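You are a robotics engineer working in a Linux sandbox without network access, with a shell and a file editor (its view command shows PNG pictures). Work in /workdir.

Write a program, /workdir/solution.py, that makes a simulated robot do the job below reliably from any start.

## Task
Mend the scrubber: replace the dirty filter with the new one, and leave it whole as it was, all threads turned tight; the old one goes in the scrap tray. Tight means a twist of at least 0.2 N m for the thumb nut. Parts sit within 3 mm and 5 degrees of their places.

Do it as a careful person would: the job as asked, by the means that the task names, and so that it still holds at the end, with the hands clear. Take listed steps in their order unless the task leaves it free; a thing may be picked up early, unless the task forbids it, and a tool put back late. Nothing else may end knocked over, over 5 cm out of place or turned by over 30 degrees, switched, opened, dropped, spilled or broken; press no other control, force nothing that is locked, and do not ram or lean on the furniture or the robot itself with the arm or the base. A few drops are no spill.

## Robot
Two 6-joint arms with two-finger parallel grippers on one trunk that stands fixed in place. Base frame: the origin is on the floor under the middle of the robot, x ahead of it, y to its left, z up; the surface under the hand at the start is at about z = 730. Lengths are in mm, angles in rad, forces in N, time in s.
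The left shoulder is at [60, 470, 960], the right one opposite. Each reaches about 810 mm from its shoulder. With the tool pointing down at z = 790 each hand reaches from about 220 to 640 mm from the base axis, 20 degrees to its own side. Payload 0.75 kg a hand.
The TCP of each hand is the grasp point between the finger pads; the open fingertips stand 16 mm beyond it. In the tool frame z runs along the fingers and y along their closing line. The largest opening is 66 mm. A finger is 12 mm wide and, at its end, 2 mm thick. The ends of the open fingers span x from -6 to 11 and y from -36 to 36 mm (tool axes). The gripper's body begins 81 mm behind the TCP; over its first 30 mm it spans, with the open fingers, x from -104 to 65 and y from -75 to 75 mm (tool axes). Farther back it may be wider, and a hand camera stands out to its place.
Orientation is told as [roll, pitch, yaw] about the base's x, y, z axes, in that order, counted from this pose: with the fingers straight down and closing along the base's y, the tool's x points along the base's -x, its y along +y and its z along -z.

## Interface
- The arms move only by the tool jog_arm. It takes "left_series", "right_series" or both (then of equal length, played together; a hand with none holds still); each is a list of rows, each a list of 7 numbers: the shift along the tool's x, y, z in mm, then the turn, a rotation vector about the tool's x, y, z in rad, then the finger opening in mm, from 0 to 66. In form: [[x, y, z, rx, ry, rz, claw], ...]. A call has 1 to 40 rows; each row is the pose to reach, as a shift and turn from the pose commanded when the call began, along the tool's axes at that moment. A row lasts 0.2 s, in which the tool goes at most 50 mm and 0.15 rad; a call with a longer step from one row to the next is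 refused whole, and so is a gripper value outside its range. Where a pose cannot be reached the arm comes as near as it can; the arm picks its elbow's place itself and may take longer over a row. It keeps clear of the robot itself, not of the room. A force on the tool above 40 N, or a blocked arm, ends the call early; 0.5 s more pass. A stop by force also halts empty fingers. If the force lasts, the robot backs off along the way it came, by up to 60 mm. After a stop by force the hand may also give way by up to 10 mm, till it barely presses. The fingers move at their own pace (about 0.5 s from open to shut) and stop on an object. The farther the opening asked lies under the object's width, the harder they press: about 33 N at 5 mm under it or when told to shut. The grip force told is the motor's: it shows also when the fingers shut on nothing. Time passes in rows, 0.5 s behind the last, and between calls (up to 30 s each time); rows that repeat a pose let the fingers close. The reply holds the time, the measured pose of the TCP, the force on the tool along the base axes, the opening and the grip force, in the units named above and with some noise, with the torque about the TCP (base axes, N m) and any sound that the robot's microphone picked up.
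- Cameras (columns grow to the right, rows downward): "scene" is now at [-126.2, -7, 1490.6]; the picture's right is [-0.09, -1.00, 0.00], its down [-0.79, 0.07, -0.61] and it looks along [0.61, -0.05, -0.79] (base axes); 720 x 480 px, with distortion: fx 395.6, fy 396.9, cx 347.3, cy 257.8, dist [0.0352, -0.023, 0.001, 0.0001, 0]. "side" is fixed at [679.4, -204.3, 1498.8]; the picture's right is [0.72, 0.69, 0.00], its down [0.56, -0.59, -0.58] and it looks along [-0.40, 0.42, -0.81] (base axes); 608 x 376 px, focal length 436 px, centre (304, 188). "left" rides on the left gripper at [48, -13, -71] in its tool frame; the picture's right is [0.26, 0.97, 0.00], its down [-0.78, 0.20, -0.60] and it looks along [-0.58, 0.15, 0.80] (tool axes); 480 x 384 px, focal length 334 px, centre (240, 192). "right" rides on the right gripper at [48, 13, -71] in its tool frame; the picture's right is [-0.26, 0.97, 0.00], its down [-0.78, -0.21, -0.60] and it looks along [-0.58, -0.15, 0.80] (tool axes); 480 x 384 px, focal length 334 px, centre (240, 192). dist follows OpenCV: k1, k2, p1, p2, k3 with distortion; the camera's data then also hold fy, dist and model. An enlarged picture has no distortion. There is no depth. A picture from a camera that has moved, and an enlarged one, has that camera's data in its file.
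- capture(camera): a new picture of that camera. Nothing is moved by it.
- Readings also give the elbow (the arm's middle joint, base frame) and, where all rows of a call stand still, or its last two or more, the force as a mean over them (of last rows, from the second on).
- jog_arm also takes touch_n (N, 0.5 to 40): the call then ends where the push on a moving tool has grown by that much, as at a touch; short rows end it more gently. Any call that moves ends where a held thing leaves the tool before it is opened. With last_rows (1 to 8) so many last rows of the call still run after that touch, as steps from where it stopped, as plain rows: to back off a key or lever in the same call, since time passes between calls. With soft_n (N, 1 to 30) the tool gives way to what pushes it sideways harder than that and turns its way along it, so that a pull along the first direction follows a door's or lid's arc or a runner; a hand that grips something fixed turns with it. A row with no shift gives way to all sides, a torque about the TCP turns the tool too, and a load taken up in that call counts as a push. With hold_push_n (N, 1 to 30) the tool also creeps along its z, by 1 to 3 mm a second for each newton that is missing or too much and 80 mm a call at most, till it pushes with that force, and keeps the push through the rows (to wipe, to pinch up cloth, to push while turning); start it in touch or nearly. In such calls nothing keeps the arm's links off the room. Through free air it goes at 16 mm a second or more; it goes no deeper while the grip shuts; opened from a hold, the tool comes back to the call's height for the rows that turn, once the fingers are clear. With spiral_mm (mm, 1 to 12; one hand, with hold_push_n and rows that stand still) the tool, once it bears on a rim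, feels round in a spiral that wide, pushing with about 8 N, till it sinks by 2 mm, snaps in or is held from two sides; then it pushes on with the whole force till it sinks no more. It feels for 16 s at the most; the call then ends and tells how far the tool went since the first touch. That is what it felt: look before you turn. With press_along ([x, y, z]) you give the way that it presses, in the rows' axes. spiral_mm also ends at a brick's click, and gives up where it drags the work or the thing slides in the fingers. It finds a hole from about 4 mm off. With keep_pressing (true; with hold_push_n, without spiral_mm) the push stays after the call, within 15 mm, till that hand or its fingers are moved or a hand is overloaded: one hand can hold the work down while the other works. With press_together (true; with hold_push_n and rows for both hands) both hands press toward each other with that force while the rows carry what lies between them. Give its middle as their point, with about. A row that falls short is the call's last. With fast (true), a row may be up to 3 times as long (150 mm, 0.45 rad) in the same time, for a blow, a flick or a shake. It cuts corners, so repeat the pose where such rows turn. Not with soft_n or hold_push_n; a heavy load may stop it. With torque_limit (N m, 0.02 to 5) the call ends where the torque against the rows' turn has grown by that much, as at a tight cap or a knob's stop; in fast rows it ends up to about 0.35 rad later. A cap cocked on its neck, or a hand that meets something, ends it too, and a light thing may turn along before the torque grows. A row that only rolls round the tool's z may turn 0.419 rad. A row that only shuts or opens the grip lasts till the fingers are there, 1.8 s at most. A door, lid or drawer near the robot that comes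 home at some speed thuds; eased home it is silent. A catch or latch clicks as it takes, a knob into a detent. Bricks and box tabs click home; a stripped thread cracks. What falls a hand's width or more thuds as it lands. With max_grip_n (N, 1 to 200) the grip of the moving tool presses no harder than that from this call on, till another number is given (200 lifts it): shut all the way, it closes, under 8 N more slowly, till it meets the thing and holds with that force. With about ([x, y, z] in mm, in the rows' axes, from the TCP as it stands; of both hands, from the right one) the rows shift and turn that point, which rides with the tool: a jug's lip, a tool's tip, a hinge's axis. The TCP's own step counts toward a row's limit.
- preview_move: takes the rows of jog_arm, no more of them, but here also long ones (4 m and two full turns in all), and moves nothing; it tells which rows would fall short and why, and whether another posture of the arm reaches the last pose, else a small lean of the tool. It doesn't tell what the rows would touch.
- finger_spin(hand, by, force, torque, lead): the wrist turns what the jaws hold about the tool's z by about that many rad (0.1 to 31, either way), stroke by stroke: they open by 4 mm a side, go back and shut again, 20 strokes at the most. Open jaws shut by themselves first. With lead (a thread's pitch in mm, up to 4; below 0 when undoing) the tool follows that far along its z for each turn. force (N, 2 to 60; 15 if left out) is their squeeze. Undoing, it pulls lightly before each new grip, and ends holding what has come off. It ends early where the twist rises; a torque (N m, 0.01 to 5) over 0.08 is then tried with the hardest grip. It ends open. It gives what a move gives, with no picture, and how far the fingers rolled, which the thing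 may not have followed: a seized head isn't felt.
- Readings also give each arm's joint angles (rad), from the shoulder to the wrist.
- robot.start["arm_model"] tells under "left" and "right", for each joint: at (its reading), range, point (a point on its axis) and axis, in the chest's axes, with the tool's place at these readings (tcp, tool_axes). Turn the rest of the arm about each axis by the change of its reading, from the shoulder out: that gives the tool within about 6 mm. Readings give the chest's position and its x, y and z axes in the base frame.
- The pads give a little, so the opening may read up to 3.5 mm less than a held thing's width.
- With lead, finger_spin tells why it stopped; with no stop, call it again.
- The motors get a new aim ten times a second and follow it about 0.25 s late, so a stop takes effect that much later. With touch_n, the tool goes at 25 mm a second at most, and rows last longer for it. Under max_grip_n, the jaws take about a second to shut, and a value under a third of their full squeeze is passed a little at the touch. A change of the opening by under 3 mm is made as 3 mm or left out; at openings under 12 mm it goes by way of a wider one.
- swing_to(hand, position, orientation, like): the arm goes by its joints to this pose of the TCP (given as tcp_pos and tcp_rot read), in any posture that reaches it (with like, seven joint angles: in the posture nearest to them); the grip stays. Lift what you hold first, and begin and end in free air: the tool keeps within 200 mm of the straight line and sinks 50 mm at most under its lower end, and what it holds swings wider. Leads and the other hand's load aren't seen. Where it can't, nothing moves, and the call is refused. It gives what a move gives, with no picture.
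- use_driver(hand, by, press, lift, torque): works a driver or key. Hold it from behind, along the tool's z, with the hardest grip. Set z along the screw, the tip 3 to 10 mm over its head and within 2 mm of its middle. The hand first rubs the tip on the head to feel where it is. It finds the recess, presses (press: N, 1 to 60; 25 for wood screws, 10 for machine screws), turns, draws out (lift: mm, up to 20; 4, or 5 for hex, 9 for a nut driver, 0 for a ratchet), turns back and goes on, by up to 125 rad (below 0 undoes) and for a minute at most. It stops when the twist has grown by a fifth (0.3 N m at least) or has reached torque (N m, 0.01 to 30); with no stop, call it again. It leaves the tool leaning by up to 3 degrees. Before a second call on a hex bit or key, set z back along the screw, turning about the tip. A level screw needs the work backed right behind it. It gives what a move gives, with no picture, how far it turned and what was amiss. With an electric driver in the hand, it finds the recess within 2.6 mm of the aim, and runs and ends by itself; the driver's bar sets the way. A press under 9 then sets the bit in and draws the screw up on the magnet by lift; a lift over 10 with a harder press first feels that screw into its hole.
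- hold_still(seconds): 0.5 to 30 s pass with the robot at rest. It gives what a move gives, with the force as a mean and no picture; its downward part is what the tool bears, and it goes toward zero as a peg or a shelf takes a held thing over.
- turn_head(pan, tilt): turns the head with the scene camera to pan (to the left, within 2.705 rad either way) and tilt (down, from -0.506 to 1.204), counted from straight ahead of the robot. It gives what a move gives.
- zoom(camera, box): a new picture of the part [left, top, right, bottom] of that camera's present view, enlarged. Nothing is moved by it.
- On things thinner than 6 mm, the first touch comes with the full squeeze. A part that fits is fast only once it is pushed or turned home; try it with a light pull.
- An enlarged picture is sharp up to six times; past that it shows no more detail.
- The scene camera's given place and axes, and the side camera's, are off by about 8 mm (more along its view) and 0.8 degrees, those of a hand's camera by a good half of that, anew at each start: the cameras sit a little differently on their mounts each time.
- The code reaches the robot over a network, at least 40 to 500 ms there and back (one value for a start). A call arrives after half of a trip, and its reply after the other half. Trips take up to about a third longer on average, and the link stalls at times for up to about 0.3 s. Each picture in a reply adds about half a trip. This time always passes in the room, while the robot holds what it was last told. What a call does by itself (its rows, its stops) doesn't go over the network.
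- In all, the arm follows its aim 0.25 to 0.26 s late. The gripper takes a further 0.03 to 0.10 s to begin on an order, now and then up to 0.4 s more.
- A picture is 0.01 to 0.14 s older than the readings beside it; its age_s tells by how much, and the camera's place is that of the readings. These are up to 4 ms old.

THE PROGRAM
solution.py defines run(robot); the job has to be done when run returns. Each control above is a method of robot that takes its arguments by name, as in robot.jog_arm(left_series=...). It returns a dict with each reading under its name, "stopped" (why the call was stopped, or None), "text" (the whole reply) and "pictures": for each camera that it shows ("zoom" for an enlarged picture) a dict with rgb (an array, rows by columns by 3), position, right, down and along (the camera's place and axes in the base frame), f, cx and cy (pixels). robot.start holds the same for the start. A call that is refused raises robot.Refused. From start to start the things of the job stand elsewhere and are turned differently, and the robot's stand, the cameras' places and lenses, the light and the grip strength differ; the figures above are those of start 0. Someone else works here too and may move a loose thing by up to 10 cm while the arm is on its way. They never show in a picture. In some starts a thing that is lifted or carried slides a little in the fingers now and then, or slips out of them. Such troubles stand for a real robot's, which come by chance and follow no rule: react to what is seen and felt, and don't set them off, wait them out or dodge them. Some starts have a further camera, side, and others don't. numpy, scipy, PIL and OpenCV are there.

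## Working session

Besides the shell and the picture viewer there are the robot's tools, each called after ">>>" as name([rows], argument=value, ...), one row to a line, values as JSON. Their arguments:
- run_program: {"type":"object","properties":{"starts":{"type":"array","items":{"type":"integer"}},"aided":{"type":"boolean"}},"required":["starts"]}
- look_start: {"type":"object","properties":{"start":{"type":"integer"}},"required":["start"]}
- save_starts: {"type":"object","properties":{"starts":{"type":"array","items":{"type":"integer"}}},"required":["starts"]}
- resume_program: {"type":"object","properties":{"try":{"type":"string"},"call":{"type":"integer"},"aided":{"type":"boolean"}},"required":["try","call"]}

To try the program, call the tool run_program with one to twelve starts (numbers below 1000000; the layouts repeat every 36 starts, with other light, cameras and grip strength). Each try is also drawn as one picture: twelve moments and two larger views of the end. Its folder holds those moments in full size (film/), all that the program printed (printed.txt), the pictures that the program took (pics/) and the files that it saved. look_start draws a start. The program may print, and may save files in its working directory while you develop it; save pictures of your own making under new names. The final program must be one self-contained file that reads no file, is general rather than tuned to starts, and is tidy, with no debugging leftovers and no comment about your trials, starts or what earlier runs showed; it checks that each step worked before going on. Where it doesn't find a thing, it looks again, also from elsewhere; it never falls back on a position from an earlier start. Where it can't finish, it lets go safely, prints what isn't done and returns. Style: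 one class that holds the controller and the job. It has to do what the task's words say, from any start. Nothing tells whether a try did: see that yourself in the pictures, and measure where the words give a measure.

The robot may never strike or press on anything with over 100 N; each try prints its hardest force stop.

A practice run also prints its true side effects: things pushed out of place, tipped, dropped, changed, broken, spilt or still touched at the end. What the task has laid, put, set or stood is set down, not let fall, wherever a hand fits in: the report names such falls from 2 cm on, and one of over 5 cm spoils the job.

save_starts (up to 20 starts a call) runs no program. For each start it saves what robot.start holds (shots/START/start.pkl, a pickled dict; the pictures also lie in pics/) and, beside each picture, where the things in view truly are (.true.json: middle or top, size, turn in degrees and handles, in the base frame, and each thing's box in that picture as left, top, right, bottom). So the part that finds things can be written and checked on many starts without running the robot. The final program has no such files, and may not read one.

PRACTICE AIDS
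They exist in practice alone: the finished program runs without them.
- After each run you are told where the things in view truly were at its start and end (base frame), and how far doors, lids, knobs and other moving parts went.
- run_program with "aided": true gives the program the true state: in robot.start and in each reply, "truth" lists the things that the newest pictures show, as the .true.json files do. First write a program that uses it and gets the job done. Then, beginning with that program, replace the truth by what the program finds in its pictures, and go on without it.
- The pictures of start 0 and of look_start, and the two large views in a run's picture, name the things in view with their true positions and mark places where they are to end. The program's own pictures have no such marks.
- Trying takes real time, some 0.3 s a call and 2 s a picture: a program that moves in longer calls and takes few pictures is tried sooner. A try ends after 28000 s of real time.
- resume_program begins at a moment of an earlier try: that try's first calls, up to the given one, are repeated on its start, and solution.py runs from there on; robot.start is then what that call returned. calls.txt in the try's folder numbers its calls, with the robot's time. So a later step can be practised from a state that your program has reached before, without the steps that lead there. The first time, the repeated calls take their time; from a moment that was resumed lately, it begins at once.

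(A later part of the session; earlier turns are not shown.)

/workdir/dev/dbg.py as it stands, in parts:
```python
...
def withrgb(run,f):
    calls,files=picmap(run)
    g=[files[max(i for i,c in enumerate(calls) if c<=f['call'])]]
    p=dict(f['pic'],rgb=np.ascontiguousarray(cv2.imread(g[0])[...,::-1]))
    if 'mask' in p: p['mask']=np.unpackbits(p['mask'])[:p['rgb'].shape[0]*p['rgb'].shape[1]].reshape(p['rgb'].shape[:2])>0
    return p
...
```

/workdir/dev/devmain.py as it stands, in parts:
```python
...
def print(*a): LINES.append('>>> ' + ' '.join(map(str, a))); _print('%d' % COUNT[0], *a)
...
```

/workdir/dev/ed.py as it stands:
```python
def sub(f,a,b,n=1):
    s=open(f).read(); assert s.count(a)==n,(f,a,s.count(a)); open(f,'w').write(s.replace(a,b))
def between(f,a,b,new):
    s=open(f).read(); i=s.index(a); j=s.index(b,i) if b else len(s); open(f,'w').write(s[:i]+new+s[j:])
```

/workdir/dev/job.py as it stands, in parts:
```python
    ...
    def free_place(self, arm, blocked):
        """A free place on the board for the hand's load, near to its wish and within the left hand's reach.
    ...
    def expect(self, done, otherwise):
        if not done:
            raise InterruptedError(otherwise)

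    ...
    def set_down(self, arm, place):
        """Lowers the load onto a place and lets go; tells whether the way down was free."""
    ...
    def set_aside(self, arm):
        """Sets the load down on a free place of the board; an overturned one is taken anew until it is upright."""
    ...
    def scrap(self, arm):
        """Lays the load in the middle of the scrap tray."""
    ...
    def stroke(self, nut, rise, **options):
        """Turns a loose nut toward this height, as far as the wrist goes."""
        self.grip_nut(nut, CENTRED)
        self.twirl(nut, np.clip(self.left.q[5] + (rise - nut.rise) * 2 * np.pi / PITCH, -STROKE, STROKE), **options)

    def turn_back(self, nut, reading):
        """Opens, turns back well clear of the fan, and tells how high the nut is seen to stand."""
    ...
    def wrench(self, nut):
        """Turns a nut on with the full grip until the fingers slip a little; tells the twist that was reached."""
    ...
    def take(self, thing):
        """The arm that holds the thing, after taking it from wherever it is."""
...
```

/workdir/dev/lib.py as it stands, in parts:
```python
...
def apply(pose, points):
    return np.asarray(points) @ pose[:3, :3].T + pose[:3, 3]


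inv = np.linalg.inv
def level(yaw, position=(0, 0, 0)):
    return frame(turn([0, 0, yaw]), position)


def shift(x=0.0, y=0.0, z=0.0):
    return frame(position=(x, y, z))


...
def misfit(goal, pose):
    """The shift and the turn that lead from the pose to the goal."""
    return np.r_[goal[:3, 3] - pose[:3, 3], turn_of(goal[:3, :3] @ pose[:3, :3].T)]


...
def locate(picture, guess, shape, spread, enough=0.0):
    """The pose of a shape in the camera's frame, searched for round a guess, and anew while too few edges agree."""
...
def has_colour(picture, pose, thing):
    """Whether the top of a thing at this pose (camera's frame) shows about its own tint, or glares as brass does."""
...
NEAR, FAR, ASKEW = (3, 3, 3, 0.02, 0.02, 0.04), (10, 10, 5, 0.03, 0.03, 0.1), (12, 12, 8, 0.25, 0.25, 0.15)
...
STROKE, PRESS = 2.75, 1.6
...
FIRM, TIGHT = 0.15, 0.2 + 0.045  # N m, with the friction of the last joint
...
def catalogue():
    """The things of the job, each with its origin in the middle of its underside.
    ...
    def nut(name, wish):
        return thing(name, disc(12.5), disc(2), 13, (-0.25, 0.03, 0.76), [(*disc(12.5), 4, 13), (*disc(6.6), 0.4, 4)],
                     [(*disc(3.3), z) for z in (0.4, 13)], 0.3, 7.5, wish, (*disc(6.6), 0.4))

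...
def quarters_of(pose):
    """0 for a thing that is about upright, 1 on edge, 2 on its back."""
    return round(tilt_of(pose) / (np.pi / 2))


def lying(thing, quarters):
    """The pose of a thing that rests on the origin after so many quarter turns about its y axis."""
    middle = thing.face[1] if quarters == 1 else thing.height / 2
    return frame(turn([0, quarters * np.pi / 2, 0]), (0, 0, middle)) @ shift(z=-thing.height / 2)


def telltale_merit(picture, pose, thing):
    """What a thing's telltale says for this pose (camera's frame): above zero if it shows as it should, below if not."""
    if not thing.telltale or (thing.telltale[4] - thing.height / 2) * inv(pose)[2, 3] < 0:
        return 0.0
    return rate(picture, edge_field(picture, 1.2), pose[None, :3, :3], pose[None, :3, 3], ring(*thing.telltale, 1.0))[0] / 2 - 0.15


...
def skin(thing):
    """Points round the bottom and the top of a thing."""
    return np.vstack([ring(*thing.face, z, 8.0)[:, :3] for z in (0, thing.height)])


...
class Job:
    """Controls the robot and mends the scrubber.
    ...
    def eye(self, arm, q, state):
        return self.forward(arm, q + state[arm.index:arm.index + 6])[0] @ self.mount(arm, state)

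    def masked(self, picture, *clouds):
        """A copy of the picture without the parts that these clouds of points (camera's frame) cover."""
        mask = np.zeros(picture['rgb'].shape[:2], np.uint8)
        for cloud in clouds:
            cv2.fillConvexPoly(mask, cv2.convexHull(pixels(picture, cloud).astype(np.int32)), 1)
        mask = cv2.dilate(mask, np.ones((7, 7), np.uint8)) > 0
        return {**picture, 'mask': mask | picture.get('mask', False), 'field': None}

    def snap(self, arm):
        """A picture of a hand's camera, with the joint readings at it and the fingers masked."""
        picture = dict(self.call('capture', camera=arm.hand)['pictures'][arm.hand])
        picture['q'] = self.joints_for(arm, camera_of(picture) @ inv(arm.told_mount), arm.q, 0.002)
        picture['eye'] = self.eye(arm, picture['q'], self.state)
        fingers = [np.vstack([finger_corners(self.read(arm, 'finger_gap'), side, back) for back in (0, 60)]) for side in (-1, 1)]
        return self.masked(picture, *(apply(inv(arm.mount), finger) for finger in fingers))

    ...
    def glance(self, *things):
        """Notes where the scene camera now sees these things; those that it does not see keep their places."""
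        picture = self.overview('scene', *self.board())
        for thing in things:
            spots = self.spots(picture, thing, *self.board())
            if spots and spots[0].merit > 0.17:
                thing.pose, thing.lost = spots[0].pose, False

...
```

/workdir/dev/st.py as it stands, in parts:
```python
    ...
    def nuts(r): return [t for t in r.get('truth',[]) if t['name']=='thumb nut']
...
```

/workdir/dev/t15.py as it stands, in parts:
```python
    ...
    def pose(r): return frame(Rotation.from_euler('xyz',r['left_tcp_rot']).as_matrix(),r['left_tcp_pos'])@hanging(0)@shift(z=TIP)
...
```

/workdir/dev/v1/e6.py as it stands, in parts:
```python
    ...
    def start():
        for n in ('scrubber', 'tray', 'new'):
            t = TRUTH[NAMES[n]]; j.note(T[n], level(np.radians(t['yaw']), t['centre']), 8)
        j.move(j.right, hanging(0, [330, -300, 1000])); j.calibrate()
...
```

```bash
cd /workdir/dev; cat > e12.py <<'E'
from ed import *
between('job.py','    def set_aside(self, arm):','    def scrap(self, arm):','''    def set_aside(self, arm):
        """Sets the load down on a free place of the board; an overturned one is taken anew until it is upright."""
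        thing, blocked = arm.load, []
        for _ in range(6):
            arm = self.take(thing)
            thing.passed_on = arm is self.right
            self.glance(self.tray, *[self.new] * (self.new is not thing and self.new not in self.layers))
            place = self.free_place(arm, blocked)
            if not self.set_down(arm, place):
                blocked.append(place)
                continue
            self.expect(self.look(arm, thing, NEAR), f'the {thing.name} is not where it was set down')
            if not quarters_of(thing.pose):
                return
        raise RuntimeError(f'the {thing.name} could not be set down upright')

''')
between('job.py','        arm, twists = self.left, [0]\n','            if rise > 2.5:','''        arm, twists, met = self.left, [0], False
        for _ in range(24):
            if nut.rise > 0.15 and not met:
                self.stroke(nut, 0.08, **{'torque_limit': 0.18} if nut.rise < 2 else {})
                met = bool(self.reply['stopped'])
                self.turn_back(nut, STROKE)
                continue
            twist = self.wrench(nut)
            met = twist >= FIRM
            nut.rise = 0.0 if met else max(nut.rise - 0.3, 0)
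            rise = self.turn_back(nut, STROKE)
            if not met:
                continue
''')
between('eye.py','    def look(self, arm, thing, *spreads):','        thing.lost = not fits','''    def sightings(self, picture, thing, pose, spreads, insist=True):
        """The fits of a thing near this pose that can be trusted: their merits, the places under them and how it lies there."""
        guess, quarters = inv(picture['eye']) @ pose, quarters_of(pose)
        share, rest = max(thing.share, 0.45 * thing.lost), lying(thing, quarters)
        for spread in spreads:
            spread = (*spread[:5], 0.001 if thing.round else spread[5])
            fit = locate(picture, guess, thing.shape, spread, insist * (share + 0.1))
            plain = thing is self.tray or quarters == 1 or thing.round and not thing.lost and fit.share > 0.5
            if (fit.share > share and np.square(misfit(inv(guess) @ fit.pose, np.eye(4)) / spread)[:5].sum() < 22
                    and (plain or has_colour(picture, fit.pose @ inv(rest), thing))):
                merit = fit.share - 0.2 * spread[3] + thing.lost * telltale_merit(picture, fit.pose, thing)
                yield merit, picture['eye'] @ fit.pose @ inv(rest), rest

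    def look(self, arm, thing, *spreads):
        """Finds a loose thing near its noted pose with a hand's camera; tells whether it was there. A lost one may be overturned."""
        picture = self.snap(arm)
        if thing is self.tray and self.old.pose is not None:
            picture = self.masked(picture, apply(inv(picture['eye']) @ self.old.pose, skin(self.old)))
        fits = list(self.sightings(picture, thing, thing.pose, spreads))
        if thing.lost and thing.telltale:
            fits += self.sightings(picture, thing, thing.pose @ lying(thing, 2), spreads)
        if thing.lost and thing.round and not fits and not quarters_of(thing.pose):
            for yaw in np.arange(0, 6.2, np.pi / 6):
                fits += self.sightings(picture, thing, thing.pose @ level(yaw) @ lying(thing, 1), [(3, 7, 7, 0.15, 0.03)], False)
''')
E
python e12.py; ./mk.sh m.py; cat > t16.py <<'E'
from dbg import *
import lib,time
lib.camera_mount=lambda p,told,g: told
run='031_start9'
F=fits(run); st=pickle.load(open('../shots/9/start.pkl','rb'))
j=Job(SimpleNamespace(start=st)); j.state[26]=739; nut=j.nuts[1]
for i in (100,105,110,115,120,125,130,135,140,145):
    f=F[i-3]; p=withrgb(run,f); j.snap=lambda arm: dict(p)
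    nut.pose=p['eye']@f['guess']; nut.pose=level(0,(*nut.pose[:2,3],739)); nut.lost=True; t=time.time()
    nut.shape=catalogue()[-1].shape
    r=j.look(j.left,nut,FAR,ASKEW); P=nut.pose@shift(z=6.5)
    print(i,r,P[:3,3],nut.pose[:3,2],'%.1fs'%(time.time()-t))
E
python t16.py
```

```text
100 True [332.82 117.46 751.36] [0.71 0.7  0.  ] 3.1s
105 True [335.73 119.13 750.76] [-0.71 -0.7   0.  ] 3.0s
110 True [335.21 114.59 751.38] [0.71 0.71 0.  ] 3.1s
115 True [334.77 114.7  751.48] [0.7  0.71 0.  ] 3.1s
120 True [335.06 115.25 750.64] [0.7  0.71 0.  ] 3.1s
125 True [338.04 117.47 750.72] [-0.71 -0.71  0.  ] 3.2s
130 True [334.78 115.34 751.92] [0.69 0.72 0.  ] 3.2s
135 True [333.02 117.43 751.48] [0.7  0.71 0.  ] 3.2s
140 True [333.34 117.54 751.17] [0.72 0.69 0.  ] 3.0s
145 True [338.39 116.48 746.21] [-0.7  -0.71  0.  ] 3.0s
```

```bash
cd /workdir/dev; python - <<'E'
from ed import *
sub('eye.py','thing.pose @ lying(thing, 2), spreads)','thing.pose @ lying(thing, 2) @ level(np.pi), spreads)')
E
./mk.sh m.py; grep -E "look (left|right) (left|right) nut False" ../runs/0{2[0-9],30}_*/trace.txt | cut -c1-170 | head -40
```

```text
../runs/021_start110/trace.txt:317 t472 look left right nut False #90 0.23 [-4.2  4.6 -0.3 -0.2 -0.2  0. ] [383.8 115.3 828.2] y-90 t0.0
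../runs/021_start113/trace.txt:298 t458 look left right nut False #71 0.20 [-3.3  5.5  1.8 -0.2  0.   0. ] [433.1  76.3 829.3] y-90 t0.0
../runs/021_start113/trace.txt:300 t460 look left right nut False #72 0.29 [-9.5  4.5 -1.3  0.1 -0.2  0. ] [433.5   4.3 829.3] y-90 t0.0
../runs/021_start113/trace.txt:302 t462 look left right nut False #73 0.27 [ 0.2 -0.9  2.3  0.3 -0.   0. ] [441.5  13.9 823.2] y-90 t0.0
../runs/021_start113/trace.txt:306 t468 look left right nut False #75 0.27 [ 0.1  0.  -1.4  0.2  0.  -0. ] [425.   59.6 843.2] y-89 t7.3
../runs/021_start113/trace.txt:326 t502 look right right nut False #82 0.00 [-2.  -1.4 -0.   0.  -0.   0. ] [ 498.4 -109.3  738.9] y-90 t0.0
../runs/021_start113/trace.txt:328 t503 look right right nut False #83 0.68 [-23.8  36.7  38.1 -48.2  -0.3  -0. ] [ 498.4 -109.3  738.9] y-90 t0.0
../runs/021_start113/trace.txt:330 t505 look right right nut False #84 0.33 [26.  68.2 10.1 -0.4  0.3  0. ] [ 511.2 -130.8  738.4] y-90 t0.0
../runs/021_start113/trace.txt:332 t507 look right right nut False #85 0.81 [ -7.3  56.3  25.6 -46.7  -0.4  -0. ] [ 511.2 -130.8  738.4] y-90 t0.0
../runs/021_start113/trace.txt:338 t523 look right right nut False #87 0.11 [14.5 41.9  9.7 -0.   0.   0. ] [511.  -63.  739.2] y-90 t0.0
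../runs/021_start113/trace.txt:340 t525 look right right nut False #88 0.67 [  3.2  37.5  22.3 -48.2  -0.2   0. ] [511.  -63.  739.2] y-90 t0.0
../runs/021_start114/trace.txt:293 t450 look left right nut False #77 0.18 [-4.1  2.9  1.3 -0.   0.1  0. ] [423.9  70.1 830.3] y-89 t0.0
../runs/021_start114/trace.txt:297 t455 look left right nut False #79 0.25 [0.4 1.  2.1 0.  0.1 0. ] [416.1   3.2 824.2] y-89 t0.0
../runs/021_start114/trace.txt:299 t458 look left right nut False #80 0.21 [-0.5  0.1  0.8 -0.   0.2  0. ] [432.4   8.3 823.9] y-89 t0.0
../runs/021_start114/trace.txt:303 t463 look left right nut False #82 0.15 [-1.7 -1.6 -0.6  0.  -0.2  0. ] [411.7  55.6 850.4] y-89 t13.4
../runs/021_start114/trace.txt:323 t496 look right right nut False #89 0.09 [ 2.7 32.2  5.2 -0.   0.  -0. ] [ 518.5 -128.   740.3] y-89 t0.0
../runs/021_start114/trace.txt:325 t498 look right right nut False #90 0.67 [  2.7  32.2  14.6 -55.9   0.7   0.1] [ 518.5 -128.   740.3] y-89 t0.0
../runs/021_start114/trace.txt:327 t499 look right right nut False #91 0.12 [15.9 45.5  9.5  0.1  0.   0. ] [ 501.3 -115.5  740.3] y-89 t0.0
../runs/021_start114/trace.txt:329 t501 look right right nut False #92 0.68 [-25.   39.3  26.  -52.1   0.6  -0. ] [ 501.3 -115.5  740.3] y-89 t0.0
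../runs/021_start135/trace.txt:276 t488 look left right nut False #80 0.22 [-2.9  4.9  1.9 -0.4  0.1 -0. ] [434.9  77.3 828.5] y-90 t0.0
../runs/021_start135/trace.txt:278 t491 look left right nut False #81 0.23 [-11.1   7.2  -0.2  -0.2   0.3   0. ] [434.9   5.3 828.5] y-90 t0.0
../runs/021_start135/trace.txt:280 t493 look left right nut False #82 0.25 [ 0.3  0.6 -0.7 -0.3  0.  -0. ] [442.9  15.2 822.3] y-90 t0.0
../runs/022_start110/trace.txt:391 t594 look left left nut False #117 0.00 [ 0.  0.  0. -0.  0.  0.] [248.8 110.6 738.2] y-0 t0.0
../runs/022_start123/trace.txt:716 t1250 look left right nut False #194 0.48 [-10.5 -15.2  -6.4   0.2  -0.3   0. ] [429.4  -2.2 829.7] y-90 t0.0
../runs/022_start123/trace.txt:722 t1259 look left right nut False #197 0.46 [-40.6   1.7 -17.9   8.6  -5.8  -0. ] [429.4  -2.2 829.7] y-90 t0.0
../runs/022_start123/trace.txt:724 t1261 look left right nut False #198 0.49 [ 35.6  -2.7  26.4 -16.8   0.5  -0. ] [409.2   9.2 823.9] y90 t0.0
../runs/024_start113/trace.txt:237 t539 look left right nut False #11 0.23 [-0.7  3.7  1.2 -0.1  0.1 -0. ] [437.9  72.9 827.8] y-90 t0.0
../runs/028_start110/trace.txt:423 t646 look left left nut False #8 0.57 [1.6 0.3 2.3 0.  0.  0. ] [269.3 147.3 737.1] y89 t0.5
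../runs/029_start123/trace.txt:716 t1248 look left right nut False #2 0.23 [-8.6  4.  -2.5 -0.3 -0.4  0. ] [429.4  -2.2 829.7] y-90 t0.0
../runs/030_start148/trace.txt:265 t427 look left right nut False #88 0.20 [-2.3  4.4  1.3 -0.1 -0.1 -0. ] [436.3  74.2 830.2] y-90 t0.0
../runs/030_start148/trace.txt:267 t429 look left right nut False #89 0.26 [-8.9  4.4 -2.7 -0.5 -0.3  0. ] [435.9   2.2 830.2] y-90 t0.0
../runs/030_start150/trace.txt:645 t965 look left right nut False #178 0.23 [-9.9  3.4 -1.1  0.1 -0.3  0. ] [428.1  -0.9 829.5] y-90 t0.0
../runs/030_start150/trace.txt:647 t967 look left right nut False #179 0.24 [ 2.   0.3  0.7  0.1 -0.2  0. ] [435.2  10.5 823.5] y-90 t0.0
../runs/030_start150/trace.txt:649 t968 look left right nut False #180 0.47 [-35.6   4.  -28.8  -7.6  11.    0. ] [428.1  -0.9 829.5] y-90 t0.0
../runs/030_start150/trace.txt:651 t970 look left right nut False #181 0.48 [-20.9  -1.7 -17.6  -1.1  -8.3   0. ] [435.2  10.5 823.5] y-90 t0.0
../runs/030_start150/trace.txt:678 t1015 look left right nut False #194 0.41 [-23.6  29.1   5.    0.8   0.1  -0. ] [417.6   2.  823. ] y-46 t0.0
../runs/030_start150/trace.txt:688 t1028 look left right nut False #201 0.42 [-18.8  26.8   3.8   0.3  -0.4  -0. ] [417.2   1.3 822.5] y-45 t0.0
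../runs/030_start150/trace.txt:707 t1055 look left right nut False #212 0.45 [-18.6  23.4  -1.1  -0.5  -0.2   0. ] [416.4   4.  831.5] y-45 t0.0
../runs/030_start150/trace.txt:717 t1067 look left right nut False #219 0.52 [-17.7  30.7  -4.2  -0.4   0.3   0. ] [419.3   0.7 823.1] y-45 t0.0
```

```bash
cd /workdir/dev; python - <<'E'
from ed import *
sub('eye.py','''        if thing.lost and thing.round and not fits and not quarters_of(thing.pose):''','''        if thing.lost and thing.round and not fits and thing.pose[2, 3] < self.state[26] + 6:''')
E
echo 'RESUME, FIRST, LAST, CAP = None, 0, 11, 2100' > m.py; ./mk.sh m.py; python t16.py | head -3; timeout 300 python t14.py 3 9 12 2>&1 | cut -c1-260; mkdir -p v9; cp see.py cat.py ctl.py eye.py job.py devmain.py v9/
```

```text
100 True [332.82 117.46 751.36] [0.71 0.7  0.  ] 3.0s
105 True [335.73 119.13 750.76] [-0.71 -0.7   0.  ] 3.0s
110 True [335.21 114.59 751.38] [0.71 0.71 0.  ] 2.8s
 3 430,35 nut ( -46 -122 -141 q2) [l 0.00 r14 s0]( -30 -142  180 q2)r15 s0 [0.  0.9 2.6] [l 0.68 r14 s0]( -44 -142   -0 q1)r18 s0 [ 2.1  0.7 -2.7] [l 0.68 r12 s0]( -30 -142   -0 q0)r15 s0 [ 2.1  0.7 -2.7] 0s
 3 430,35 nut (  63 -129  -39 q2) [l 0.68 r29 s0]( -44 -142   -0 q1)r18 s0 [ 2.1  0.7 -2.7] [l 0.68 r12 s0]( -30 -142   -0 q0)r15 s0 [ 2.1  0.7 -2.7] 0s
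 3 430,35 fan (  75 -119   82 q2) [l 0.00 r20 s0](-180 -112   -0 q2)r20 s0 [-0.   0.7 -0.7] [l 0.68 r14 s0](-172 -112  180 q1)r48 s0 [-0.4  1.7  2.7] [l 0.68 r18 s0](-180 -112  180 q0)r10 s0 [-0.4  1.7  2.7] 0s
 3 430,35 fan (  94 -127  -41 q2) [l 0.00 r24 s0](-180 -112   -0 q2)r20 s0 [-0.   0.7 -0.7] [l 0.68 r14 s0](-172 -112  180 q1)r48 s0 [-0.4  1.7  2.7] [l 0.68 r18 s0](-180 -112  180 q0)r10 s0 [-0.4  1.7  2.7] 0s
 9 480,85 nut (  96   52  -63 q2) [r 0.68 r16 s0]( 110 -123 -135 q1)r42 s0 [ 1.   1.3 -2.1] [l 0.68 r12 s0]( -30 -135   45 q0)r14 s0 [ 0.2 -0.6 -0.1] 33s
 9 480,85 nut (  95   39   51 q2) [r 0.68 r21 s0]( 110 -123 -135 q1)r42 s0 [ 1.   1.3 -2.1] [l 0.68 r12 s0]( -30 -135   45 q0)r14 s0 [ 0.2 -0.6 -0.1] 35s
 9 480,85 fan (  44 -127   10 q2) [l 0.68 r5 s0](-180 -120   90 q1)r33 s0 [-1.8  0.7  2.7] [l 0.68 r33 s0](-180 -112  180 q0)r10 s0 [-0.5  1.6  2.7] 0s
 9 480,85 fan (  68 -117   23 q2) [l 0.68 r16 s0](-180 -120   90 q1)r33 s0 [-1.8  0.7  2.7] [l 0.68 r33 s0](-180 -112  180 q0)r10 s0 [-0.5  1.6  2.7] 0s
12 430,35 nut (  12  -75  -82 q2) [r 0.68 r4 s0]( 104 -165  180 q1)r10 s0 [ 2.2  0.7 -2.8] [l 0.68 r10 s0]( -30 -142   -0 q0)r12 s0 [ 2.1  0.7 -2.7] 17s
12 430,35 nut (  70 -102 -156 q2) [l 0.68 r17 s0]( -44 -142   -0 q1)r15 s0 [ 2.1  0.7 -2.7] [l 0.68 r15 s0]( -30 -142   -0 q0)r12 s0 [ 2.1  0.7 -2.7] 0s
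12 430,35 fan ( -85 -127   88 q2) [l -0.15 r5 s0](-180 -112   -0 q2)r20 s0 [ 0.2  0.5 -1. ] [l 0.68 r14 s0](-172 -112  180 q1)r48 s0 [-0.4  1.7  2.7] [l 0.68 r18 s0](-180 -112  180 q0)r10 s0 [-0.4  1.7  2.7] 0s
12 430,35 fan ( -94 -117  -33 q2) [l 0.00 r15 s0](-180 -112   -0 q2)r20 s0 [-0.   0.7 -0.7] [l 0.68 r14 s0](-172 -112  180 q1)r48 s0 [-0.4  1.7  2.7] [l 0.68 r18 s0](-180 -112  180 q0)r10 s0 [-0.4  1.7  2.7] 0s
```

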